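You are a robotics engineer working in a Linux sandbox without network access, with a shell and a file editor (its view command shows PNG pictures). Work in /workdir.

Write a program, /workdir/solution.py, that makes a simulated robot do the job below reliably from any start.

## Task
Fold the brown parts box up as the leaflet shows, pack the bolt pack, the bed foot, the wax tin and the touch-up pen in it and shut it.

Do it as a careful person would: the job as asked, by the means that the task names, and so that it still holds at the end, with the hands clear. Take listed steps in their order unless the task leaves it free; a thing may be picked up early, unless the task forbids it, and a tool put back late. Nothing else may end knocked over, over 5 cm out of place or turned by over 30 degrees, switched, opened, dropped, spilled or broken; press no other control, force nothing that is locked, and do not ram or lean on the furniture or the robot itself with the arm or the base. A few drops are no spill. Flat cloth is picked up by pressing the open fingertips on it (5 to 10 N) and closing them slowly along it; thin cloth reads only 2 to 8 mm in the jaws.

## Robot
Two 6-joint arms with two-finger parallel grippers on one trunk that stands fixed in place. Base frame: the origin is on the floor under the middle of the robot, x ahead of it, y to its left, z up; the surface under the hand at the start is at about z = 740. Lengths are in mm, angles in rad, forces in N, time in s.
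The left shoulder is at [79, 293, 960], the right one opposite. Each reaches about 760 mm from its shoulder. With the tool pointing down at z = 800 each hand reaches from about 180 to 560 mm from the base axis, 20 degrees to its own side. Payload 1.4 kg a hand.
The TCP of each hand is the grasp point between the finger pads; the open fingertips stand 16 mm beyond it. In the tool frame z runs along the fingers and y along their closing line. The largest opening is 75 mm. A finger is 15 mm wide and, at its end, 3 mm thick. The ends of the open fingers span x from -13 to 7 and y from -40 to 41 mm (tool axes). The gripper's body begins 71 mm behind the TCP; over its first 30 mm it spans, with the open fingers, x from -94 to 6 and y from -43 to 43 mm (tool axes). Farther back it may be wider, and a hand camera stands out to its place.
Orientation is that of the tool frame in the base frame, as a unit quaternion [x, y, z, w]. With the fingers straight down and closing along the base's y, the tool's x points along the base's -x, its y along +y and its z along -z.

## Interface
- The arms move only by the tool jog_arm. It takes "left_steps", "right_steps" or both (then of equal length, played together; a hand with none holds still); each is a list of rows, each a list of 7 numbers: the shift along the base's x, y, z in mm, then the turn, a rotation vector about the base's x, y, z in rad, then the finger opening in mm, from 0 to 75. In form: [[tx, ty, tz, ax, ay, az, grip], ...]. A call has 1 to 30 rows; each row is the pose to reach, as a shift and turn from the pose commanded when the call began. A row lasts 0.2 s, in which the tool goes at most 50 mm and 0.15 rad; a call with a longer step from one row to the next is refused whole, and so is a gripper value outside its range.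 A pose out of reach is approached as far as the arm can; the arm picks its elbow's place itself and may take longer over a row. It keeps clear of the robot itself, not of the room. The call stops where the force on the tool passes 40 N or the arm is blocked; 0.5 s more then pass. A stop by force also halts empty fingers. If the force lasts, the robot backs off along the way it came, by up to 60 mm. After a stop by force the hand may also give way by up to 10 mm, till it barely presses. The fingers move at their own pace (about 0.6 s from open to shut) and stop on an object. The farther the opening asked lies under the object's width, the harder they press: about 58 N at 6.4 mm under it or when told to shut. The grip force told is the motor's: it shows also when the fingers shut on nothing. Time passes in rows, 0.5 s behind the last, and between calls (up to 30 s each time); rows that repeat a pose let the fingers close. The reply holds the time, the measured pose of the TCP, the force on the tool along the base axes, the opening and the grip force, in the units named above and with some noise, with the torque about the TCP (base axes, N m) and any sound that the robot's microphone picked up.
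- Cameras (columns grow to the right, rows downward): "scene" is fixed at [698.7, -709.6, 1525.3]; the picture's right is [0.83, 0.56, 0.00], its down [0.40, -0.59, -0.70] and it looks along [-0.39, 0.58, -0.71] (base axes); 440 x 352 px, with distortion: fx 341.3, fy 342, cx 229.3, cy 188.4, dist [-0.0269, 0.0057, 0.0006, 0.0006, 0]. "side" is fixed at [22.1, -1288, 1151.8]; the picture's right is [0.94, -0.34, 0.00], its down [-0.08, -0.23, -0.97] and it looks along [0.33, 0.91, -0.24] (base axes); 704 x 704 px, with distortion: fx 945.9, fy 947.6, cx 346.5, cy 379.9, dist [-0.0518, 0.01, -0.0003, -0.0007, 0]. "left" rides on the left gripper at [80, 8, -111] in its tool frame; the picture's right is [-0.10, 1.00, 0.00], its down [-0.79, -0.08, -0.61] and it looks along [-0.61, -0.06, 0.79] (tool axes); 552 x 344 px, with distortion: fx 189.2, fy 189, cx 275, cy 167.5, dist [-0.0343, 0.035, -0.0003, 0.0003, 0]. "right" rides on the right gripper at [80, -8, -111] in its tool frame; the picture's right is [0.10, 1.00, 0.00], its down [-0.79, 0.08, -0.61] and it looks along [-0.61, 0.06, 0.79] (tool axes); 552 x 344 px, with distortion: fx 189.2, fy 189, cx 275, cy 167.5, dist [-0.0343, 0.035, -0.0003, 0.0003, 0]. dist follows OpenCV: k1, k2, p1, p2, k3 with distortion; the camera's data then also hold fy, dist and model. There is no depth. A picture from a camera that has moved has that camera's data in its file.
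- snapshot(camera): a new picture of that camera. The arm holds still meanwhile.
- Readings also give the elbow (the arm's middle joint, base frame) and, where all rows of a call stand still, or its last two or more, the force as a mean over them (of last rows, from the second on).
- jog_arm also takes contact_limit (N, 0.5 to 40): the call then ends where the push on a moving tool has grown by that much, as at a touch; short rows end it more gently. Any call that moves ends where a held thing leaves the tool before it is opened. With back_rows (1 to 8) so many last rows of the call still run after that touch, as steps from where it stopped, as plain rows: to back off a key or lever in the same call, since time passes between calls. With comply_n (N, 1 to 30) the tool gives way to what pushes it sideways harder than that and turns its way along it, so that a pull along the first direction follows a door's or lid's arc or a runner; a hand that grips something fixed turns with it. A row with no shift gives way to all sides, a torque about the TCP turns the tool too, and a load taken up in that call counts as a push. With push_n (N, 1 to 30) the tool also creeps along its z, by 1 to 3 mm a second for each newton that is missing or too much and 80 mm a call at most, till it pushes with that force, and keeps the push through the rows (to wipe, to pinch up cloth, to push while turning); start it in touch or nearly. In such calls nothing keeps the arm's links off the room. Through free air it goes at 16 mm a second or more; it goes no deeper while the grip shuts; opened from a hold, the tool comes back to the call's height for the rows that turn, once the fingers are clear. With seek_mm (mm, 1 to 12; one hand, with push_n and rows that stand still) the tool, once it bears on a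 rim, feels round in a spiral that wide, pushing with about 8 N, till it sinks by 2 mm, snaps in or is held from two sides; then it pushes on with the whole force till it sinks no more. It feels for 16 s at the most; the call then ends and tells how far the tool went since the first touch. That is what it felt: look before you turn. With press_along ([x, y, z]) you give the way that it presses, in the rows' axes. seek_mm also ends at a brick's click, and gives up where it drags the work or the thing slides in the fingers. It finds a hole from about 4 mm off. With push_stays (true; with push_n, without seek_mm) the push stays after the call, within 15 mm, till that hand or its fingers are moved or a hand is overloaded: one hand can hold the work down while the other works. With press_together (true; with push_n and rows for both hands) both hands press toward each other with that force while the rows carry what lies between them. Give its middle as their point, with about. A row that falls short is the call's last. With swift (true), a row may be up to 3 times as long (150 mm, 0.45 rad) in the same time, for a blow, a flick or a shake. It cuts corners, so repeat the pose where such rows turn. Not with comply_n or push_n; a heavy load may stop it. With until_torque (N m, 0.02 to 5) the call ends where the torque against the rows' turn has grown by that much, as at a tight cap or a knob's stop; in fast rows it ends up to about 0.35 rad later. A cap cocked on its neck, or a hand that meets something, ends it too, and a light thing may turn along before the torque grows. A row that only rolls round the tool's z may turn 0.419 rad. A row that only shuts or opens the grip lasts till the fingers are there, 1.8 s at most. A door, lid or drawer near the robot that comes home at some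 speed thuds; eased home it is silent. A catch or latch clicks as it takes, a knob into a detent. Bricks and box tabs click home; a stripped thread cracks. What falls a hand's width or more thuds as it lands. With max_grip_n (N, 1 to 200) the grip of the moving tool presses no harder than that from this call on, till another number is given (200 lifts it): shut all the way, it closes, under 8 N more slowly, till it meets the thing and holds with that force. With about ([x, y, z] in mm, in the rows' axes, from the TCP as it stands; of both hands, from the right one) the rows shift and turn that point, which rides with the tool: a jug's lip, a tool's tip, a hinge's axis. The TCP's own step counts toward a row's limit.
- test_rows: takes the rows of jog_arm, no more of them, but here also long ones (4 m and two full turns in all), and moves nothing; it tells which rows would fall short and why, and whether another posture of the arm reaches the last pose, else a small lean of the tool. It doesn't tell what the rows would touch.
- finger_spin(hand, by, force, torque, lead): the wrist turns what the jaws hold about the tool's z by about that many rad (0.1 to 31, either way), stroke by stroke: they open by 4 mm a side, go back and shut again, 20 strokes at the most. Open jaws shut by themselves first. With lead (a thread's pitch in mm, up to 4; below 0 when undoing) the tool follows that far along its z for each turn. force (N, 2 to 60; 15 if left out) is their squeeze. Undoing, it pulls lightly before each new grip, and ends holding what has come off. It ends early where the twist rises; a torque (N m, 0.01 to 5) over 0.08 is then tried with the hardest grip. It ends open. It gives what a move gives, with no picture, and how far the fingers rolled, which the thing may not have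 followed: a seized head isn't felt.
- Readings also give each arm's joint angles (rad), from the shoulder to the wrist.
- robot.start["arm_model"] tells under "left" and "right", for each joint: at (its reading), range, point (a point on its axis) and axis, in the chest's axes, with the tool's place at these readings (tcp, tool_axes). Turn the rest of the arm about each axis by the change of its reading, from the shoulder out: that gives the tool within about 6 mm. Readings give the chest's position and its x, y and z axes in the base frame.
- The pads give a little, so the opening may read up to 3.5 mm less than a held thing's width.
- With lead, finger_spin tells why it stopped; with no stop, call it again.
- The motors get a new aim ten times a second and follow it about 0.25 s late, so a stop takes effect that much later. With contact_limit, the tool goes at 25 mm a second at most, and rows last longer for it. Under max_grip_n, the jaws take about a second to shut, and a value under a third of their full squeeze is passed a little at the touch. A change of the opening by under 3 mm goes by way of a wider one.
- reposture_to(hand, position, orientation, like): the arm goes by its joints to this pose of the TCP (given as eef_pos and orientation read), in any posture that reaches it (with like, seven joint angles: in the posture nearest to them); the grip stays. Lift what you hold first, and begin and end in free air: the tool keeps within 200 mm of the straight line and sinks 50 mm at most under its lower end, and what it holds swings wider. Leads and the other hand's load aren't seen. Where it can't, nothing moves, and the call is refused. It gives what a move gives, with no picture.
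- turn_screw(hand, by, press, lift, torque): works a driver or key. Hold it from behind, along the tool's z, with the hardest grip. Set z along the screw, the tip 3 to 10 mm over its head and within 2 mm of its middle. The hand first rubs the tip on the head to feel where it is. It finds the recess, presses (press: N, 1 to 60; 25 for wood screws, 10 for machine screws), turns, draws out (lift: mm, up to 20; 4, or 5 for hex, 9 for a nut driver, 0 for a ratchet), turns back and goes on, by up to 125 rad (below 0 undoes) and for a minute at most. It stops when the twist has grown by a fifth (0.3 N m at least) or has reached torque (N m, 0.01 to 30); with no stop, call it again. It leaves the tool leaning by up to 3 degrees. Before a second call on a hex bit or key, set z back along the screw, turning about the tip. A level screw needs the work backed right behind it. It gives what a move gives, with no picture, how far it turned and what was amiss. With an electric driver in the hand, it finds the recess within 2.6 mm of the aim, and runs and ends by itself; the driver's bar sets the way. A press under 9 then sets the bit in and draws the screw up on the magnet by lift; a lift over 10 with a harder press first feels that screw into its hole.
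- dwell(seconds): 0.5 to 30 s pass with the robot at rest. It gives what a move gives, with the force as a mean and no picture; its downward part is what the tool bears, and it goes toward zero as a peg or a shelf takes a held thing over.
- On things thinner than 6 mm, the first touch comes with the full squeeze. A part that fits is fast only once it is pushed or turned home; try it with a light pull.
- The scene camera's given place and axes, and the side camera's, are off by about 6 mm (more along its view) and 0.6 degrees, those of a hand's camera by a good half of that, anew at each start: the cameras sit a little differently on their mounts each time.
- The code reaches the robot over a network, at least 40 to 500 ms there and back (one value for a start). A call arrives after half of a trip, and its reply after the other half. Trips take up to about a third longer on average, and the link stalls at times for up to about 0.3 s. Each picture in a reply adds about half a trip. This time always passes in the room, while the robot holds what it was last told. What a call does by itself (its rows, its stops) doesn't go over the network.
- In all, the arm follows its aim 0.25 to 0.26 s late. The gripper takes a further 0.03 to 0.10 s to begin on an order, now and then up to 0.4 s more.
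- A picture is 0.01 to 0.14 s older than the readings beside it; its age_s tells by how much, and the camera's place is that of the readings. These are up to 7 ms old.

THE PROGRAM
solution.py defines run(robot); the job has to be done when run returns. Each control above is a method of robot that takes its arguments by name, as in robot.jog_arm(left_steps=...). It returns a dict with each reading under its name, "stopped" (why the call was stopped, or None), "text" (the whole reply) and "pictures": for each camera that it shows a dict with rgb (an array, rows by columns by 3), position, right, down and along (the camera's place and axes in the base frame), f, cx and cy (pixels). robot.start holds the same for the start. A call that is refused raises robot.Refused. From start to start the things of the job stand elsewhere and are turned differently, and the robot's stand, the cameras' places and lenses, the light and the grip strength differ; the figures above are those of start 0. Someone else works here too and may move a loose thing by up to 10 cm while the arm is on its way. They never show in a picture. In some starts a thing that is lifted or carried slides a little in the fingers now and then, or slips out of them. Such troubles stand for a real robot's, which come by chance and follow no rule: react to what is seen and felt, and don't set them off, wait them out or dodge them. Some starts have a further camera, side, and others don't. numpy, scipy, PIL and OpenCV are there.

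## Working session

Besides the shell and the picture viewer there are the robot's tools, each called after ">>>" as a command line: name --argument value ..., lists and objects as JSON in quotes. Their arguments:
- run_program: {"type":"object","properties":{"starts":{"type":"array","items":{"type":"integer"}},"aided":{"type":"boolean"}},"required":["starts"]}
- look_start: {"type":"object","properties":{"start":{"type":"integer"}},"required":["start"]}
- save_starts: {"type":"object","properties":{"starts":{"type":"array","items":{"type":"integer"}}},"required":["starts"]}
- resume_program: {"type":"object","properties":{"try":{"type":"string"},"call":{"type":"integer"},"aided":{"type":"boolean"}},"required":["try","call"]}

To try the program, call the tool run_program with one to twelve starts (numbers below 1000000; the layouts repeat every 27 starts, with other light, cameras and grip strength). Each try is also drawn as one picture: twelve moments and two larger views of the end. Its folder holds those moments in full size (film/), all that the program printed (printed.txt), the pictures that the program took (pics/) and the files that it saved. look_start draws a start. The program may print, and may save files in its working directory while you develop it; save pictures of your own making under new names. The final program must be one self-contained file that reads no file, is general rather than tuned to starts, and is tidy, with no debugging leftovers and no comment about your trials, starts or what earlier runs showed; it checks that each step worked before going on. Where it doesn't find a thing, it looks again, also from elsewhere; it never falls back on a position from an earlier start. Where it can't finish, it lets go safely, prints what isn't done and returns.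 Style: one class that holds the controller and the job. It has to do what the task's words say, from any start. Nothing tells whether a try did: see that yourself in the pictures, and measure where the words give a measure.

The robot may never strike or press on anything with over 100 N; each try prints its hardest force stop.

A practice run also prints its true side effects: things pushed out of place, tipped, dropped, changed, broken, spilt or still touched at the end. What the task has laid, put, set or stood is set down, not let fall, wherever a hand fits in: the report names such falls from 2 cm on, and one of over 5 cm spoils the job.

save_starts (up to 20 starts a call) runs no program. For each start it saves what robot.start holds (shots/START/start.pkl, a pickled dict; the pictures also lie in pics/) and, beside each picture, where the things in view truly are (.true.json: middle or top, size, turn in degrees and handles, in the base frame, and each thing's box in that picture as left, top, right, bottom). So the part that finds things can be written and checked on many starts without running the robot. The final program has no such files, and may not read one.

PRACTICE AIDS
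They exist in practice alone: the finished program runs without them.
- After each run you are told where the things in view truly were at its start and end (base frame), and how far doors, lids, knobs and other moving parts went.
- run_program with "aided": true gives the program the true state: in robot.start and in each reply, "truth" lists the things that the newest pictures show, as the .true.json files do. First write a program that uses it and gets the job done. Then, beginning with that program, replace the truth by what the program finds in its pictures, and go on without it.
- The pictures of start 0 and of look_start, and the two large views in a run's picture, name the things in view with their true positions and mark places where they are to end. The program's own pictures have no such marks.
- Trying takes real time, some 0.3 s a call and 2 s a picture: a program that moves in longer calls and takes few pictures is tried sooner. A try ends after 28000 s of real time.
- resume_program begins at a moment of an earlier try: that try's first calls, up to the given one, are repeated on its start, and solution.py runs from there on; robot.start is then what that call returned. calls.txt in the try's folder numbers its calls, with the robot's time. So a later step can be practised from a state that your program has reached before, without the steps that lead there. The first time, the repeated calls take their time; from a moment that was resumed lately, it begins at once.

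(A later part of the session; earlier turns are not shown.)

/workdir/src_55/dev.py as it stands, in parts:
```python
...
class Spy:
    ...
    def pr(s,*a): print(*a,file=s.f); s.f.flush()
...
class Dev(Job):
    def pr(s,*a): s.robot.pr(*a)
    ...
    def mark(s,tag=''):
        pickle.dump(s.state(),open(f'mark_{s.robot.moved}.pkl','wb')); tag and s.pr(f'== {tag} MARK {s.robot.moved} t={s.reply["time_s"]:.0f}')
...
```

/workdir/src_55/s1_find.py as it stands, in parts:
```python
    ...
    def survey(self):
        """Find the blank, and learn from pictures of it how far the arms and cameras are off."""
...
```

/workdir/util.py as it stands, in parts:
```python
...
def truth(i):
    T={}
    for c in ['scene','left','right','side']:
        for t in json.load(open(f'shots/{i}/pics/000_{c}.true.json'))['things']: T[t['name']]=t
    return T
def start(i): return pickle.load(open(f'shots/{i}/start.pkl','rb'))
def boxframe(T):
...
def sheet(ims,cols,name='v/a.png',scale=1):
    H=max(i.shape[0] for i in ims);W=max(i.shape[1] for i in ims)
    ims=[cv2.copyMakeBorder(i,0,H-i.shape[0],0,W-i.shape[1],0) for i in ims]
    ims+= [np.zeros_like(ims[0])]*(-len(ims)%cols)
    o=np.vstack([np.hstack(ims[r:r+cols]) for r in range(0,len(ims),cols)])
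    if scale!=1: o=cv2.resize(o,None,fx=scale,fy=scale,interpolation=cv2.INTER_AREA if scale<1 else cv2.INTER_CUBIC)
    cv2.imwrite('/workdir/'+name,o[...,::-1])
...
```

```bash
cd /workdir && cat src/dev.py x11_raise.py x12_shut.py x13_tuck.py; cat mk.sh last.sh pics.sh util.py
```

```text
import pickle, glob, time, traceback
np.set_printoptions(suppress=True,precision=1,linewidth=200,legacy='1.25')
NAMES={'front wall':'front','wall top':'top','inner wall':'inner','back wall':'back','lid':'lid','lid flap':'flap'}
for _w,_m in (('left','-'),('right','+')): NAMES.update({_w+' side':'side'+_m,_w+' front ear':'front ear'+_m,_w+' back ear':'back ear'+_m,_w+' lid wing':'wing'+_m})
def ab(n): return n.replace('front ear','fe').replace('back ear','be').replace('side','s').replace('wing','w')
def fmt(v,d=0): return ','.join(f'{round(x,d)+0.:.{d}f}' for x in np.ravel(v))
class Spy:
    def __init__(s,robot):
        s.r=robot; s.start=robot.start; s.Refused=robot.Refused; s.n=0; s.log=[]; s.truth={}; s.age={}; s.f=open('log.txt','w'); s.note(robot.start); s.moved=0; s.bad=0
    def pr(s,*a): print(*a,file=s.f); s.f.flush()
    def note(s,r):
        for t in r.get('truth') or []: s.truth[t['name']]=t; s.age[t['name']]=s.n
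    def __getattr__(s,name):
        def call(**kw):
            r=getattr(s.r,name)(**kw); s.n+=1; s.note(r)
            if name=='jog_arm':
                s.moved=s.n
                extra=[l for l in r['text'].split('\n') if not l.startswith(('left_','right_','chest','time_s','left joints','right joints','stops so far'))]
                if extra: s.pr('  !!',s.n,[x.replace('hand out of reach, approached as far as the arm can','OOR')[:130] for x in extra])
            s.log.append(dict(n=s.n,name=name,kw=kw,r={k:v for k,v in r.items() if k!='pictures'}))
            return r
        return call
class Dev(Job):
    def pr(s,*a): s.robot.pr(*a)
    def tparts(s):
        flip=s.box is not None and np.linalg.det(s.box)<0; o={}
        for n,t in s.robot.truth.items():
            if n[16:] in NAMES and s.robot.age[n]>=s.robot.moved:
                k=NAMES[n[16:]]; o[k.translate(str.maketrans('+-','-+')) if flip else k]=t
        return o
    def tang(s): return {k:t['now'] for k,t in s.tparts().items()}
    def tbox(s):
        b=s.robot.truth['brown parts box']; P=s.tparts(); flip=s.box is not None and np.linalg.det(s.box)<0
        a=[(0,0,1.5)];w=[b['centre']]
        for k,t in P.items():
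            if PANELS[k][0]=='base':
                u=np.cross(PANELS[k][2],Z)*(-1 if flip else 1)
                for d in (-60,60): a.append(PANELS[k][1]+d*u); w.append(np.array(t['pivot'])+d*np.array(t['axis']))
        S=np.diag([-1. if flip else 1,1,1])
        if len(a)<3: return frame(rot(Z,b['yaw'])@S,[*b['centre'][:2],740])
        a=np.array(a)@S;w=np.array(w);R=Rot.align_vectors(w-w.mean(0),a-a.mean(0))[0].as_matrix()
        return frame(R@S,w.mean(0)-R@a.mean(0))
    def st(s,tag,h=None,pt=(0,0,16)):
        o=f'{s.robot.n} {tag}'
        if h: o+=f' {h[0]} tip {fmt(apply(inv(s.box)@s.at(h),pt))} g {s.opening(h)}/{s.reply[h+"_grip_force"]:.0f}'
        if s.robot.truth:
            o+=f' | dB {fmt(twist_to(s.box,s.tbox())[[0,1,2,5]])} '+' '.join(f'{ab(k)}={v:.0f}' for k,v in sorted(s.tang().items()) if abs(v-s.shown.get(k,0))>1.4 and not s.shown.update({k:v}))
        s.pr(o)
    shown={}; pics=[]
    def look(s,*cams):
        V=[]
        for c in cams: V+=super().look(c); V[-1].n=s.robot.n
        return V
    def snap(s,*cams):
        for v in s.look(*cams): s.draw(v,False)
    def draw(s,v,model=True):
        im=v.rgb.astype(np.uint8).copy()
        if model:
            maps=s.maps(); i,flat,found,n,w=card_edges(v,v.pose,maps,np.full(len(RIM),3.))
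            for u,ww in zip(v.project(placed(maps,RIM_PANEL[i],flat)),w): cv2.circle(im,tuple(u.round().astype(int).tolist()),1 if v.camera in HANDS else 0,(0,255,0) if ww>.7 else (0,0,255) if ww else (255,0,0),-1)
        if v.camera not in HANDS and s.box is not None:
            c=v.project(apply(s.box,[0,40,30])); k=np.linalg.norm(v.pose[:3,3]-s.box[:3,3])/v.focal[0]/1.0
            im=cv2.warpAffine(im,np.array([[k,0,276-k*c[0]],[0,k,172-k*c[1]]]),(552,344),flags=cv2.INTER_CUBIC)
        cv2.imwrite(f'ov_{v.n:04d}.jpg',cv2.putText(im,f'{v.n} {v.camera}',(5,20),0,.6,(255,0,0),2)[...,::-1],[1,93])
    def fit(s,views,**kw):
        b0,a0=s.box,dict(s.angles); t=time.time()
        pickle.dump(dict(state=s.state(),kw=kw,views=[{**{k:x for k,x in v.__dict__.items() if k not in('log','traits')},'rgb':v.rgb.round().astype(np.uint8)} for v in views],tang=s.tang(),tbox=s.tbox() if s.robot.truth else None),open(f'fit_{s.robot.n:04d}.pkl','wb')) if SAVEFIT else 0
        r=super().fit(views,**kw); T=s.tang()
        o=f'{s.robot.n} fit {sum(x[1] for x in r.values())}/{sum(x[0] for x in r.values())} box {fmt(s.box[:3,3])},{np.degrees(np.arctan2(s.box[1,0],s.box[0,0])):.0f} moved {fmt(twist_to(b0,s.box)[[0,1,5]])}'
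        if s.robot.truth: o+=f' err {fmt(twist_to(s.box,s.tbox()))}'
        s.pr(o,*[f'{ab(k)}={s.angles[k]:.0f}'+(f'({T[k]:.0f})' if k in T else '') for k in kw if k in PANELS])
        for v in views: s.draw(v)
        return r
    def state(s): return {k:v for k,v in s.__dict__.items() if k not in('robot','arm')}
    def mark(s,tag=''):
        pickle.dump(s.state(),open(f'mark_{s.robot.moved}.pkl','wb')); tag and s.pr(f'== {tag} MARK {s.robot.moved} t={s.reply["time_s"]:.0f}')
    def cheat(s):
        s.box=s.tbox(); s.angles.update(s.tang())
SAVEFIT=True
def run(robot):
    spy=Spy(robot)
    if 'RESUME' in globals():
        j=Dev.__new__(Dev); j.__dict__.update(pickle.load(open(glob.glob(f'/workdir/runs/{RESUME[0]:03d}_*')[0]+f'/mark_{RESUME[1]}.pkl','rb'))); j.robot=spy; j.arm={h:Arm(j.model[h],np.array([0,0,960.])) for h in HANDS}; spy.n=spy.moved=RESUME[1]; spy.note(robot.start)
    else: j=Dev(spy); j.model=robot.start['arm_model']
    try: main(j)
    except Exception: spy.pr('\n'.join(l[:150] for l in traceback.format_exc().split('\n') if l.strip(' ~^'))[-600:])
    pickle.dump(spy.log,open('log.pkl','wb'))
def chk(j,h,tag='off'):
    j.snap(h); j.st(f'[mark {j.robot.moved}]'); j.cheat(); j.mark()
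RESUME=(59,679)
def raise_lid(self):
    h,o='left','right'
    foot,axis,_=self.crease('front')
    B=self.box
    grasp=B@tool((.35,0,-1),-X,(-20,-93,25))
    tilt=about(foot,axis,-50)
    def pose(R,box,back,lid,f=0,off=0,y=200):
        maps=self.maps(box,back=back,lid=lid); keep=self.box; self.box=box
        T=shifted(self.touching('lid',R,(0,y),dict(back=back,lid=lid)),-off*maps['lid'][:3,2]); self.box=keep
        return T,0,{k:shifted(m,5*maps['lid'][:3,2]) for k,m in maps.items()},f*maps['lid'][:3,2],[]
    way=[(tilt@B,0,0,0,22),(tilt@B,10,5,2)]+[(about(foot,axis,-t)@B,62-t,8,3.5) for t in (38,25,12,0)]+[(B,75,8,4),(B,90,12,4),(B,90,30,6)]
    R=self.stance(h,self.fingertip(h,Z,(0.3,-1.6),(0,-1))[:3,:3],lambda R:(pose(R,*w) for w in way[::2]))
    if not hasattr(self.robot,'n'): return
    self.travel(h,self.fingertip(h,(300,450,930),(.3,-.4),(-1,0)),0)
    self.travel(o,withdrawn(grasp,60),50); self.enter(o,grasp,36); self.settle(o,grasp); self.fingers(o,0); self.snap(o); self.st('held',o)
    self.move({o:[about(foot,axis,-a)@grasp for a in (10,20,30,40,50)]}); self.snap('scene')
    first=pose(R,*way[0])[0]
    self.box=tilt@B; self.travel(h,withdrawn(first,25),0); self.box=B
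    for w in way:
        T,_,_,F,_=pose(R,*w); self.move({h:self.arm[h].loaded(T,(0,0,16),F),o:self.arm[o].loaded(w[0]@inv(B)@grasp,(0,0,0),-F-2*Z,100*np.linalg.norm(F)*axis)}); self.snap(o); self.st('up',h)
    self.robot.dwell(seconds=20); self.move({h:[pose(R,B,b,10)[0] for b in (80,65,50,40)]}); self.move({h:withdrawn(self.at(h),60)}); self.fingers(o,40); self.move({o:withdrawn(grasp,60)}); self.rest(o); self.snap(o); self.st('free',h); self.mark('lid up')
def main(j):
    raise_lid(j); j.rest('left'); j.snap('scene'); chk(j,'left')
RESUME=(61,718)
def shut(self):
    h,o='left','right'; B=self.box
    grasp=B@tool((.6,0,-1),-X,(-45,-93,28))
    def pose(R,back,lid,f=0,off=0,y=250):
        maps=self.maps(back=back,lid=lid); R=rot(B[:3,0],(back+lid-60)/2.6)@R
        T=shifted(self.touching('lid',R,(-20,y),dict(back=back,lid=lid)),-off*maps['lid'][:3,2])
        return T,0,{k:shifted(m,5*maps['lid'][:3,2]) for k,m in maps.items()},f*(maps['lid'][:3,2] if lid<35 else -Z),[]
    way=[(42,15,0,12),(60,20,2),(75,22,3),(86,28,3),(88,38,4)]
    R=self.stance(h,self.fingertip(h,Z,(0.3,-1.9),(-1,-.5))[:3,:3],lambda R:(pose(R,*w) for w in way[::2]+[(90,90,10)]))
    if not hasattr(self.robot,'n'): print(self.margin(o,grasp,3,self.maps(),-Z,['side+']),[gap(self.arm[o].balls(grasp,3),self.arm[h].balls(pose(R,*w)[0],0)) for w in way]); return
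    def go(*w,by=0):
        T,_,_,F,_=pose(R,*w); self.move({h:shifted(self.arm[h].loaded(T,(0,0,16),F),by*Y)},speed=12); self.snap('right'); self.st(f'go {w}',h)
    self.travel(o,withdrawn(grasp,60),40); self.enter(o,grasp,40); self.settle(o,grasp); self.fingers(o,0)
    self.move({o:self.arm[o].loaded(grasp,(0,0,0),-3*Z+2*Y)})
    self.travel(h,withdrawn(pose(R,*way[0])[0],25),0)
    for w in way: go(*w)
    self.fingers(o,24); self.move({o:[withdrawn(about(grasp[:3,3],X,12)@grasp,40),shifted(withdrawn(about(grasp[:3,3],X,20)@grasp,55),-100*Y)]}); self.snap(o); self.st('free',h); self.mark('lid half')
    for w in [(88,50,4),(88,62,3),(86,75,3),(84,86,3),(84,92,4),(85,95,8)]: go(*w)
    go(90,90,12); self.robot.dwell(seconds=20); self.mark('pressed')
    self.move({h:[self.at(h),shifted(self.at(h),(0,0,20))]}); self.snap(o); self.st('lifted',h)
    self.move({h:[shifted(self.at(h),(0,30,80)),shifted(self.at(h),(0,170,140))]})
def main(j):
    shut(j); j.snap('scene'); chk(j,'right')
RESUME=(65,751)
def main(j):
    h,o='left','right'; j.snap(o); j.cheat(); B=j.box
    T=j.at(h); j.move({h:j.arm[h].loaded(shifted(T,-6*Z),(0,0,16),-3*Z)})
    P=B@tool((0.2,1.3,-1),(0,1,1),(0,-112,68))
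    j.travel(o,withdrawn(P,30),0); j.move({o:P}); j.settle(o,P)
    for d in (28,38,48): j.move({o:shifted(P,d*B[:3,1])},speed=5); j.snap(o); j.st('tuck',o)
    j.move({h:j.arm[h].loaded(shifted(T,-10*Z),(0,0,16),-3*Z)}); j.snap(o); j.st('down',h)
    j.move({o:withdrawn(P,60)})
    j.move({h:j.arm[h].loaded(shifted(T,-24*Z),(0,0,16),-12*Z)},speed=6); j.snap(o); j.st('press',h); j.robot.dwell(seconds=30); j.mark('shut')
    j.move({h:[j.at(h),shifted(j.at(h),(0,0,20))]}); j.snap(o); j.st('lifted',h)
    j.move({h:[shifted(j.at(h),(0,30,80)),shifted(j.at(h),(0,170,140))]}); chk(j,o)
#!/bin/bash
cd /workdir; cat src/base.py src/view.py src/box.py src/core.py $(ls src/s?_*.py 2>/dev/null) src/dev.py "$@" > solution.py; python3 -m py_compile solution.py
#!/bin/bash
cd /workdir; R=$(ls -d runs/* | sort -V | tail -1); [ -n "$1" ] && R=$(ls -d runs/$(printf %03d $1)_*); echo $R; cut -c1-230 $R/log.txt | tail -${TAIL:-70}; ./pics.sh $R
#!/bin/bash
# pics.sh RUN [call numbers...] : sheet of overlay pictures
cd /workdir; python3 - "$@" <<'EOP'
import sys,glob,cv2,numpy as np
R=sys.argv[1]; R=glob.glob(f'runs/{int(R):03d}_*')[0] if R.isdigit() else R
F=[f'{R}/ov_{int(n):04d}.jpg' for n in sys.argv[2:]] or sorted(glob.glob(R+'/ov_*.jpg'))[-9:]
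if F:
    ims=[cv2.resize(cv2.imread(f),(552,344)) for f in F]; c=3 if len(ims)!=4 else 2; c=min(c,len(ims)); ims+=[ims[0]*0]*(-len(ims)%c)
    cv2.imwrite('v/a.png',np.vstack([np.hstack(ims[r:r+c]) for r in range(0,len(ims),c)]))
EOP
import numpy as np, cv2, json, pickle
def proj(c,P):
    P=np.asarray(P,float); d=P-np.asarray(c['position'])
    z=d@np.asarray(c['along']); x=d@np.asarray(c['right'])/z; y=d@np.asarray(c['down'])/z
    k1,k2,p1,p2,k3=c.get('dist',[0]*5); r2=x*x+y*y; f=1+k1*r2+k2*r2*r2+k3*r2**3
    xd=x*f+2*p1*x*y+p2*(r2+2*x*x); yd=y*f+p1*(r2+2*y*y)+2*p2*x*y
    u=c['f']*xd+c['cx']; v=c.get('fy',c['f'])*yd+c['cy']
    u=np.where(z>1,u,-1e4)
    return np.stack([u,v],-1)
def truth(i):
    T={}
    for c in ['scene','left','right','side']:
        for t in json.load(open(f'shots/{i}/pics/000_{c}.true.json'))['things']: T[t['name']]=t
    return T
def start(i): return pickle.load(open(f'shots/{i}/start.pkl','rb'))
def boxframe(T):
    b=T['brown parts box']; c=np.array(b['centre'],float)
    ref={'lid flap':(0,351.7),'lid':(0,239.2),'inner wall':(0,-179.5),'wall top':(0,-151.2),'front wall':(0,-122.1),'back wall':(0,122.3),'left side':(-117.3,0),'right side':(117.3,0),'left lid wing':(-107.2,242.6),'right lid wing':(107.2,242.6),'left front ear':(-117,-122.5),'right front ear':(117,-122.5),'left back ear':(-117,121.7),'right back ear':(117,121.7)}
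    A=[(0,0)];B=[c[:2]]
    for n,p in ref.items():
        if 'brown parts box '+n in T: A.append(p);B.append(T['brown parts box '+n]['centre'][:2])
    A=np.array(A,float);B=np.array(B,float);a=A-A.mean(0);bb=B-B.mean(0)
    th=np.arctan2((a[:,0]*bb[:,1]-a[:,1]*bb[:,0]).sum(),(a*bb).sum())
    R=np.array([[np.cos(th),-np.sin(th),0],[np.sin(th),np.cos(th),0],[0,0,1]])
    o=np.r_[B.mean(0)-R[:2,:2]@A.mean(0),740]
    return o,R
import sys,glob
exec(open('/workdir/src/base.py').read())
def loadrun(R):
    if isinstance(R,int): R=glob.glob(f'/workdir/runs/{R:03d}_*')[0]
    d=pickle.load(open(R+'/log.pkl','rb'))
    snaps=[l for l in d['log'] if l['kind']=='snap']
    files=sorted([f for f in glob.glob(R+'/pics/*.png')],key=lambda f:int(f.split('/')[-1].split('_')[0]))[-len(snaps):] if snaps else []
    for l,f in zip(snaps,files):
        assert f.endswith(l['cam']+'.png'),(f,l['cam'])
        l['pic']['rgb']=cv2.imread(f)[...,::-1].copy(); l['file']=f
    d['snaps']=snaps
    return d
def readpose(r,h): return frame(Rot.from_quat(r[h+'_orientation']).as_matrix(), r[h+'_eef_pos'])
def sheet(ims,cols,name='v/a.png',scale=1):
    H=max(i.shape[0] for i in ims);W=max(i.shape[1] for i in ims)
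    ims=[cv2.copyMakeBorder(i,0,H-i.shape[0],0,W-i.shape[1],0) for i in ims]
    ims+= [np.zeros_like(ims[0])]*(-len(ims)%cols)
    o=np.vstack([np.hstack(ims[r:r+cols]) for r in range(0,len(ims),cols)])
    if scale!=1: o=cv2.resize(o,None,fx=scale,fy=scale,interpolation=cv2.INTER_AREA if scale<1 else cv2.INTER_CUBIC)
    cv2.imwrite('/workdir/'+name,o[...,::-1])
def top(c,x=(0,900),y=(-650,650),s=4,z=740):
    Xg,Yg=np.meshgrid(np.arange(x[1],x[0],-s),np.arange(y[1],y[0],-s),indexing='ij')
    uv=proj(c,np.stack([Xg,Yg,0*Xg+z],-1)).astype(np.float32)
    return cv2.remap(c['rgb'],uv[...,0],uv[...,1],cv2.INTER_LINEAR)
exec(''.join(open(f).read() for f in ['/workdir/src/view.py','/workdir/src/box.py','/workdir/src/core.py']+sorted(glob.glob('/workdir/src/s?_*.py'))+['/workdir/src/dev.py']))
ARM={h:Arm(start(7)['arm_model'][h],np.array([0,0,960.])) for h in HANDS}
np.set_printoptions(suppress=True,precision=2,linewidth=200,legacy='1.25')
class _R:
    pr=staticmethod(print)
def job(run,mark):
    j=Dev.__new__(Dev); j.__dict__.update(pickle.load(open(glob.glob(f'/workdir/runs/{run:03d}_*')[0]+f'/mark_{mark}.pkl','rb'))); j.arm=ARM; j.robot=_R; return j
def calls(run): return {l['n']:l for l in pickle.load(open(glob.glob(f'/workdir/runs/{run:03d}_*')[0]+'/log.pkl','rb'))}
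def trace(j,run,h,ns):
    C=calls(run)
    for n in ns:
        if C[n]['name']!='jog_arm': continue
        j.reply=C[n]['r']; T=inv(j.box)@j.at(h); b=ARM[h].balls(j.at(h),j.opening(h)); bulk=b[b[:,3]>5]; m=j.maps()
        g=min((panel_gap(bulk,m[k],k).min(),k) for k in PANELS)
        print(n,len(C[n]['kw'][h+'_steps']),'last',fmt(C[n]['kw'][h+'_steps'][-1][:3]),fmt(np.degrees(C[n]['kw'][h+'_steps'][-1][3:6])),'tip',fmt(apply(T,(0,0,16))),'z',fmt(T[:3,2],2),'x',fmt(T[:3,0],2),'F',fmt(j.reply[h+'_wrist_force']),'gap',f'{g[0]:.0f}',g[1])
```

```bash
cd /workdir; ls runs | tail -15; ls runs/055_start0 | head; ls shots
```

```text
052_start0
053_start0
054_start0
055_start0
056_start0
057_start0
058_start0
059_start0
060_start0
061_start0
062_start0
063_start0
064_start0
065_start0
066_start0
calls.txt
film
film.png
log.pkl
log.txt
mark_304.pkl
mark_316.pkl
mark_328.pkl
mark_351.pkl
mark_365.pkl
0
1
10
11
12
13
14
15
16
17
18
19
2
20
21
22
23
24
25
26
3
4
5
6
7
8
9
```

```bash
cd /workdir && cat > t11.py <<'E'
from util import *
for i in range(27):
    T=truth(i); o,R=boxframe(T)
    s=f'{i} box {o[0]:.0f},{o[1]:.0f},{np.degrees(np.arctan2(R[1,0],R[0,0])):.0f} |'
    for n,t in T.items():
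        if not n.startswith('brown parts box'):
            c=t.get('centre') or t.get('top'); s+=f' {n.split()[-1] if n.split()[-1] in ("pack","foot","tin","pen") else n}:{c[0]:.0f},{c[1]:.0f}'+(f',{t.get("yaw",0):.0f}' if "tin" not in n and 'foot' not in n else '')
    print(s)
for n,t in truth(0).items():
    if not n.startswith('brown parts box'): print(t)
E
python3 t11.py
cat > x14.py <<'E'
def main(j):
    j.pr(time.time()); j.survey(); j.mark('s'); j.pr(time.time())
    pickle.dump(j.robot.truth,open('truth.pkl','wb'))
E
./mk.sh x14.py
```

```text
0 box 466,-21,2 | pack:540,-431,-109 foot:419,-475 tin:484,426 pen:347,391,100
1 box 531,-17,28 | pack:497,-391,-147 foot:743,-221 tin:528,456 pen:390,360,94
2 box 494,-125,15 | pack:472,-486,157 foot:326,-283 tin:566,278 pen:409,302,92
3 box 546,-4,12 | pack:398,-280,-3 foot:539,-370 tin:470,543 pen:446,433,118
4 box 484,-69,28 | pack:361,-354,169 foot:636,-308 tin:659,95 pen:525,301,93
5 box 477,-34,13 | pack:362,-337,-41 foot:517,-426 tin:611,311 pen:507,395,85
6 box 506,59,168 | pack:591,-433,-99 foot:360,-356 tin:599,379 pen:385,341,127
7 box 510,-180,-12 | pack:777,-364,168 foot:554,-534 tin:598,286 pen:492,261,84
8 box 503,-5,27 | pack:776,-351,103 foot:409,-373 tin:696,442 pen:588,345,97
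9 box 318,-40,11 | pack:678,-277,43 foot:442,-299 tin:502,324 pen:328,436,68
10 box 478,-180,-8 | pack:397,-425,130 foot:763,-470 tin:545,379 pen:516,283,73
11 box 492,16,32 | pack:715,-306,132 foot:450,-399 tin:457,510 pen:476,415,58
12 box 401,-129,-6 | pack:381,-455,-88 foot:504,-456 tin:473,306 pen:280,379,120
13 box 497,-41,-26 | pack:521,-368,-1 foot:401,-446 tin:371,194 pen:371,299,131
14 box 429,42,-28 | pack:653,-380,-151 foot:380,-330 tin:317,284 pen:447,448,89
15 box 464,-139,-4 | pack:629,-333,-19 foot:448,-510 tin:312,259 pen:438,349,116
16 box 439,-171,33 | pack:529,-482,102 foot:314,-519 tin:417,379 pen:365,296,105
17 box 319,-80,0 | pack:261,-455,-179 foot:555,-230 tin:555,91 pen:295,347,89
18 box 396,-133,-25 | pack:665,-348,-105 foot:546,-393 tin:514,372 pen:422,273,99
19 box 485,-220,22 | pack:538,-541,-25 foot:438,-484 tin:364,190 pen:562,201,74
20 box 390,10,-5 | pack:640,-359,83 foot:376,-290 tin:506,474 pen:358,450,121
21 box 406,-161,14 | pack:598,-382,-116 foot:464,-422 tin:578,293 pen:339,332,105
22 box 414,-0,18 | pack:598,-339,-12 foot:352,-385 tin:612,327 pen:479,389,105
23 box 507,-58,2 | pack:514,-434,-30 foot:378,-322 tin:778,403 pen:455,452,62
24 box 506,-40,11 | pack:646,-363,-176 foot:547,-297 tin:628,372 pen:401,402,121
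25 box 538,-177,15 | pack:634,-533,111 foot:366,-356 tin:551,286 pen:531,354,91
26 box 379,116,162 | pack:659,-207,8 foot:482,-290 tin:345,539 pen:382,400,122 sealed parcel:790,-394,-94
{'name': 'bolt pack', 'centre': [540.0, -431.0, 751.0], 'size': [75.0, 45.0, 22.0], 'yaw': -109.0, 'tilt': 0, 'foot_top_z': [740.0, 762.0], 'box': [498, 496, 553, 540]}
{'name': 'bed foot', 'centre': [419.0, -475.0, 751.0], 'size': [52.0, 52.0, 23.0], 'yaw': 164.0, 'tilt': 0, 'foot_top_z': [740.0, 763.0], 'box': [416, 530, 471, 569]}
{'name': 'wax tin', 'centre': [484.0, 426.0, 750.0], 'size': [52.0, 52.0, 20.0], 'yaw': 46.0, 'tilt': 0, 'foot_top_z': [740.0, 760.0], 'box': [256, 353, 283, 369]}
{'name': 'touch-up pen', 'centre': [347.0, 391.0, 749.0], 'size': [18.0, 17.0, 120.0], 'yaw': 100.0, 'tilt': 90, 'foot_top_z': [740.0, 757.0], 'box': [171, 362, 234, 380]}
```

>>> run_program --starts '[28,36,53]' --aided true

```text
start 28: the program ran to its end; ended at 1 s after 5 calls; force stops 0; side effects: none; picture: runs/067_start28/film.png
truly, at the start (base frame, mm): brown parts box middle [531.0, -17.0, 741.0], turned 28.0 degrees; bolt pack middle [497.0, -391.0, 751.0], turned -147.0 degrees; brown parts box inside top [531.0, -15.0, 743.0], turned 28.0 degrees; bed foot middle [743.0, -221.0, 751.0], turned -111.0 degrees; wax tin middle [528.0, 456.0, 750.0], turned 70.0 degrees; touch-up pen middle [390.0, 360.0, 749.0], turned 94.0 degrees; brown parts box left lid wing middle [323.0, 148.0, 741.0], turned to 0.0 degrees (shut 90.0, open 0.0); brown parts box left back ear middle [371.0, 36.0, 741.0], turned to 0.0 degrees (shut 90.0, open 0.0); brown parts box lid middle [420.0, 195.0, 741.0], turned to 0.0 degrees (shut 90.0, open 0.0); brown parts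 box back wall middle [474.0, 91.0, 741.0], turned to -0.0 degrees (shut 90.0, open 0.0); brown parts box lid flap middle [367.0, 294.0, 741.0], turned to 0.0 degrees (shut 90.0, open 0.0); brown parts box left side middle [428.0, -72.0, 741.0], turned to 0.0 degrees (shut 90.0, open 0.0); brown parts box right lid wing middle [513.0, 248.0, 741.0], turned to 0.0 degrees (shut 90.0, open 0.0); brown parts box right back ear middle [578.0, 145.0, 741.0], turned to 0.0 degrees (shut 90.0, open 0.0); brown parts box left front ear middle [485.0, -180.0, 741.0], turned to -0.0 degrees (shut 90.0, open 0.0); brown parts box right side middle [635.0, 38.0, 741.0], turned to 0.0 degrees (shut 90.0, open 0.0)
truly, at the end (base frame, mm): brown parts box middle [531.0, -17.0, 741.0], turned 28.0 degrees; bolt pack middle [497.0, -391.0, 751.0], turned -147.0 degrees; brown parts box inside top [531.0, -15.0, 743.0], turned 28.0 degrees; bed foot middle [743.0, -221.0, 751.0], turned -111.0 degrees; wax tin middle [528.0, 456.0, 750.0], turned 70.0 degrees; touch-up pen middle [390.0, 360.0, 749.0], turned 94.0 degrees; brown parts box left lid wing middle [323.0, 148.0, 741.0], turned to 0.0 degrees (shut 90.0, open 0.0); brown parts box left back ear middle [371.0, 36.0, 741.0], turned to 0.0 degrees (shut 90.0, open 0.0); brown parts box lid middle [420.0, 195.0, 741.0], turned to 0.0 degrees (shut 90.0, open 0.0); brown parts box back wall middle [474.0, 91.0, 741.0], turned to -0.0 degrees (shut 90.0, open 0.0); brown parts box lid flap middle [367.0, 294.0, 741.0], turned to 0.0 degrees (shut 90.0, open 0.0); brown parts box left side middle [428.0, -72.0, 741.0], turned to 0.0 degrees (shut 90.0, open 0.0); brown parts box right lid wing middle [513.0, 248.0, 741.0],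 turned to 0.0 degrees (shut 90.0, open 0.0); brown parts box right back ear middle [578.0, 145.0, 741.0], turned to 0.0 degrees (shut 90.0, open 0.0); brown parts box left front ear middle [485.0, -180.0, 741.0], turned to -0.0 degrees (shut 90.0, open 0.0); brown parts box right side middle [635.0, 38.0, 741.0], turned to 0.0 degrees (shut 90.0, open 0.0)
truly, parts that move: brown parts box left lid wing turns from 90 (shut) to 0 (open) degrees: 0 at the start, 0 to 0 on the way, 0 at the end; brown parts box left back ear turns from 90 (shut) to 0 (open) degrees: 0 at the start, 0 to 0 on the way, 0 at the end; brown parts box lid turns from 90 (shut) to 0 (open) degrees: 0 at the start, 0 to 0 on the way, 0 at the end; brown parts box back wall turns from 90 (shut) to 0 (open) degrees: -0 at the start, -0 to -0 on the way, -0 at the end; brown parts box lid flap turns from 90 (shut) to 0 (open) degrees: 0 at the start, 0 to 0 on the way, 0 at the end; brown parts box left side turns from 90 (shut) to 0 (open) degrees: 0 at the start, 0 to 0 on the way, 0 at the end; brown parts box right lid wing turns from 90 (shut) to 0 (open) degrees: 0 at the start, 0 to 0 on the way, 0 at the end; brown parts box right back ear turns from 90 (shut) to 0 (open) degrees: 0 at the start, 0 to 0 on the way, 0 at the end

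start 36: the program ran to its end; ended at 59 s after 30 calls; force stops 0; side effects: none; picture: runs/067_start36/film.png
truly, at the start (base frame, mm): brown parts box middle [318.0, -40.0, 741.0], turned 11.0 degrees; bolt pack middle [678.0, -277.0, 751.0], turned 43.0 degrees; brown parts box inside top [317.0, -38.0, 743.0], turned 11.0 degrees; bed foot middle [442.0, -299.0, 751.0], turned 116.0 degrees; wax tin middle [502.0, 324.0, 750.0], turned -8.0 degrees; touch-up pen middle [328.0, 436.0, 749.0], turned 68.0 degrees; brown parts box right lid wing middle [378.0, 218.0, 741.0], turned to 0.0 degrees (shut 90.0, open 0.0); brown parts box front wall middle [340.0, -160.0, 741.0], turned to -0.0 degrees (shut 90.0, open 0.0); brown parts box wall top middle [346.0, -188.0, 741.0], turned to -0.0 degrees (shut 90.0, open 0.0); brown parts box lid middle [274.0, 195.0, 741.0], turned to 0.0 degrees (shut 90.0, open 0.0); brown parts box inner wall middle [351.0, -216.0, 741.0], turned to -0.0 degrees (shut 90.0, open 0.0); brown parts box left front ear middle [225.0, -182.0, 741.0], turned to -0.0 degrees (shut 90.0, open 0.0); brown parts box right back ear middle [410.0, 101.0, 741.0], turned to 0.0 degrees (shut 90.0, open 0.0); brown parts box left side middle [202.0, -61.0, 741.0], turned to 0.0 degrees (shut 90.0, open 0.0); brown parts box right front ear middle [455.0, -139.0, 741.0], turned to -0.0 degrees (shut 90.0, open 0.0); brown parts box back wall middle [295.0, 80.0, 741.0], turned to -0.0 degrees (shut 90.0, open 0.0)
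truly, at the end (base frame, mm): brown parts box middle [318.0, -40.0, 741.0], turned 11.0 degrees; bolt pack middle [678.0, -277.0, 751.0], turned 43.0 degrees; brown parts box inside top [317.0, -38.0, 743.0], turned 11.0 degrees; bed foot middle [442.0, -299.0, 751.0], turned 116.0 degrees; wax tin middle [502.0, 324.0, 750.0], turned -8.0 degrees; touch-up pen middle [328.0, 436.0, 749.0], turned 68.0 degrees; brown parts box inner wall middle [351.0, -216.0, 741.0], turned to -0.0 degrees (shut 90.0, open 0.0); brown parts box right lid wing middle [378.0, 218.0, 741.0], turned to 0.0 degrees (shut 90.0, open 0.0); brown parts box wall top middle [346.0, -188.0, 741.0], turned to -0.0 degrees (shut 90.0, open 0.0); brown parts box front wall middle [340.0, -160.0, 741.0], turned to -0.0 degrees (shut 90.0, open 0.0); brown parts box lid middle [274.0, 195.0, 741.0], turned to 0.0 degrees (shut 90.0, open 0.0); brown parts box lid flap middle [253.0, 306.0, 741.0], turned to 0.0 degrees (shut 90.0, open 0.0); brown parts box right front ear middle [455.0, -139.0, 741.0], turned to -0.0 degrees (shut 90.0, open 0.0); brown parts box left front ear middle [225.0, -182.0, 741.0], turned to -0.0 degrees (shut 90.0, open 0.0); brown parts box right back ear middle [410.0, 101.0, 741.0], turned to 0.0 degrees (shut 90.0, open 0.0); brown parts box back wall middle [295.0, 80.0, 741.0], turned to -0.0 degrees (shut 90.0, open 0.0)
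truly, parts that move: brown parts box right lid wing turns from 90 (shut) to 0 (open) degrees: 0 at the start, 0 to 0 on the way, 0 at the end; brown parts box front wall turns from 90 (shut) to 0 (open) degrees: -0 at the start, -0 to -0 on the way, -0 at the end; brown parts box wall top turns from 90 (shut) to 0 (open) degrees: -0 at the start, -0 to -0 on the way, -0 at the end; brown parts box lid turns from 90 (shut) to 0 (open) degrees: 0 at the start, 0 to 0 on the way, 0 at the end; brown parts box inner wall turns from 90 (shut) to 0 (open) degrees: -0 at the start, -0 to -0 on the way, -0 at the end; brown parts box left front ear turns from 90 (shut) to 0 (open) degrees: -0 at the start, -0 to -0 on the way, -0 at the end; brown parts box right back ear turns from 90 (shut) to 0 (open) degrees: 0 at the start, 0 to 0 on the way, 0 at the end; brown parts box left side turns from 90 (shut) to 0 (open) degrees: 0 at the start, 0 to 0 on the way, 0 at the end

start 53: the program ran to its end; ended at 2 s after 5 calls; force stops 0; side effects: none; picture: runs/067_start53/film.png
truly, at the start (base frame, mm): brown parts box middle [379.0, 116.0, 741.0], turned 162.0 degrees; bolt pack middle [659.0, -207.0, 751.0], turned 8.0 degrees; brown parts box inside top [379.0, 114.0, 743.0], turned 162.0 degrees; bed foot middle [482.0, -290.0, 751.0], turned -94.0 degrees; wax tin middle [345.0, 539.0, 750.0], turned 41.0 degrees; touch-up pen middle [382.0, 400.0, 749.0], turned 122.0 degrees; brown parts box lid middle [306.0, -112.0, 741.0], turned to 0.0 degrees (shut 90.0, open 0.0); brown parts box back wall middle [342.0, 0.0, 741.0], turned to -0.0 degrees (shut 90.0, open 0.0); brown parts box left lid wing middle [407.0, -148.0, 741.0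], turned to 0.0 degrees (shut 90.0, open 0.0); brown parts box right lid wing middle [203.0, -82.0, 741.0], turned to 0.0 degrees (shut 90.0, open 0.0); brown parts box left back ear middle [453.0, -36.0, 741.0], turned to 0.0 degrees (shut 90.0, open 0.0); brown parts box right back ear middle [231.0, 36.0, 741.0], turned to 0.0 degrees (shut 90.0, open 0.0); brown parts box right front ear middle [306.0, 269.0, 741.0], turned to -0.0 degrees (shut 90.0, open 0.0); brown parts box lid flap middle [271.0, -219.0, 741.0], turned to 0.0 degrees (shut 90.0, open 0.0); brown parts box wall top middle [426.0, 260.0, 741.0], turned to -0.0 degrees (shut 90.0, open 0.0); brown parts box inner wall middle [434.0, 287.0, 741.0], turned to 0.0 degrees (shut 90.0, open 0.0)
truly, at the end (base frame, mm): brown parts box middle [379.0, 116.0, 741.0], turned 162.0 degrees; bolt pack middle [659.0, -207.0, 751.0], turned 8.0 degrees; brown parts box inside top [379.0, 114.0, 743.0], turned 162.0 degrees; bed foot middle [482.0, -290.0, 751.0], turned -94.0 degrees; wax tin middle [345.0, 539.0, 750.0], turned 41.0 degrees; touch-up pen middle [382.0, 400.0, 749.0], turned 122.0 degrees; brown parts box lid middle [306.0, -112.0, 741.0], turned to 0.0 degrees (shut 90.0, open 0.0); brown parts box back wall middle [342.0, 0.0, 741.0], turned to -0.0 degrees (shut 90.0, open 0.0); brown parts box left lid wing middle [407.0, -148.0, 741.0], turned to 0.0 degrees (shut 90.0, open 0.0); brown parts box right lid wing middle [203.0, -82.0, 741.0], turned to 0.0 degrees (shut 90.0, open 0.0); brown parts box left back ear middle [453.0, -36.0, 741.0], turned to 0.0 degrees (shut 90.0, open 0.0); brown parts box right back ear middle [231.0, 36.0, 741.0], turned to 0.0 degrees (shut 90.0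, open 0.0); brown parts box right front ear middle [306.0, 269.0, 741.0], turned to -0.0 degrees (shut 90.0, open 0.0); brown parts box lid flap middle [271.0, -219.0, 741.0], turned to 0.0 degrees (shut 90.0, open 0.0); brown parts box wall top middle [426.0, 260.0, 741.0], turned to -0.0 degrees (shut 90.0, open 0.0); brown parts box inner wall middle [434.0, 287.0, 741.0], turned to 0.0 degrees (shut 90.0, open 0.0)
truly, parts that move: brown parts box lid turns from 90 (shut) to 0 (open) degrees: 0 at the start, 0 to 0 on the way, 0 at the end; brown parts box back wall turns from 90 (shut) to 0 (open) degrees: -0 at the start, -0 to -0 on the way, -0 at the end; brown parts box left lid wing turns from 90 (shut) to 0 (open) degrees: 0 at the start, 0 to 0 on the way, 0 at the end; brown parts box right lid wing turns from 90 (shut) to 0 (open) degrees: 0 at the start, 0 to 0 on the way, 0 at the end; brown parts box left back ear turns from 90 (shut) to 0 (open) degrees: 0 at the start, 0 to 0 on the way, 0 at the end; brown parts box right back ear turns from 90 (shut) to 0 (open) degrees: 0 at the start, 0 to 0 on the way, 0 at the end; brown parts box right front ear turns from 90 (shut) to 0 (open) degrees: -0 at the start, -0 to -0 on the way, -0 at the end; brown parts box lid flap turns from 90 (shut) to 0 (open) degrees: 0 at the start, 0 to 0 on the way, 0 at the end
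```

```bash
cd /workdir; for r in $(ls -d runs/* | sort -V | tail -3); do echo $r; cat $r/log.txt; done
```

```text
runs/067_start28
1797975994.959569
est
    self.travel(h, self.gaze(h, (0.15, -0.5), (-1, 1), (400, 130), 250), 75)
  File "solution.py", line 703, in travel
    if not self.move({h: path[:-1] + [goal]}, {h: opening}, speed=45, spin=0.14):
  File "solution.py", line 619, in move
    self.reply = self.robot.jog_arm(**steps, **options)
  File "solution.py", line 1156, in call
    r=getattr(s.r,name)(**kw); s.n+=1; s.note(r)
Refused: 75.2 is not a number from 0 to 75
runs/067_start36
1797975995.8447971
30 fit 4222/4594 box 320,-41,740,11 moved 5,-1,2 err -2,1,0,0,0,-1
== s MARK 26 t=58
1797976031.6081588
runs/067_start53
1797975995.9985325
est
    self.travel(h, self.gaze(h, (0.15, -0.5), (-1, 1), (400, 130), 250), 75)
  File "solution.py", line 703, in travel
    if not self.move({h: path[:-1] + [goal]}, {h: opening}, speed=45, spin=0.14):
  File "solution.py", line 619, in move
    self.reply = self.robot.jog_arm(**steps, **options)
  File "solution.py", line 1156, in call
    r=getattr(s.r,name)(**kw); s.n+=1; s.note(r)
Refused: 75.1 is not a number from 0 to 75
```

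```bash
cd /workdir && cat > t12.py <<'E'
from util import *
ims=[]
for i in (9,17,26,1,7,23):
    s=start(i)['pictures']; ims+=[s['left']['rgb'],s['right']['rgb'],s['scene']['rgb']]
sheet(ims,3)
E
python3 t12.py
```

```text
(no output)
```

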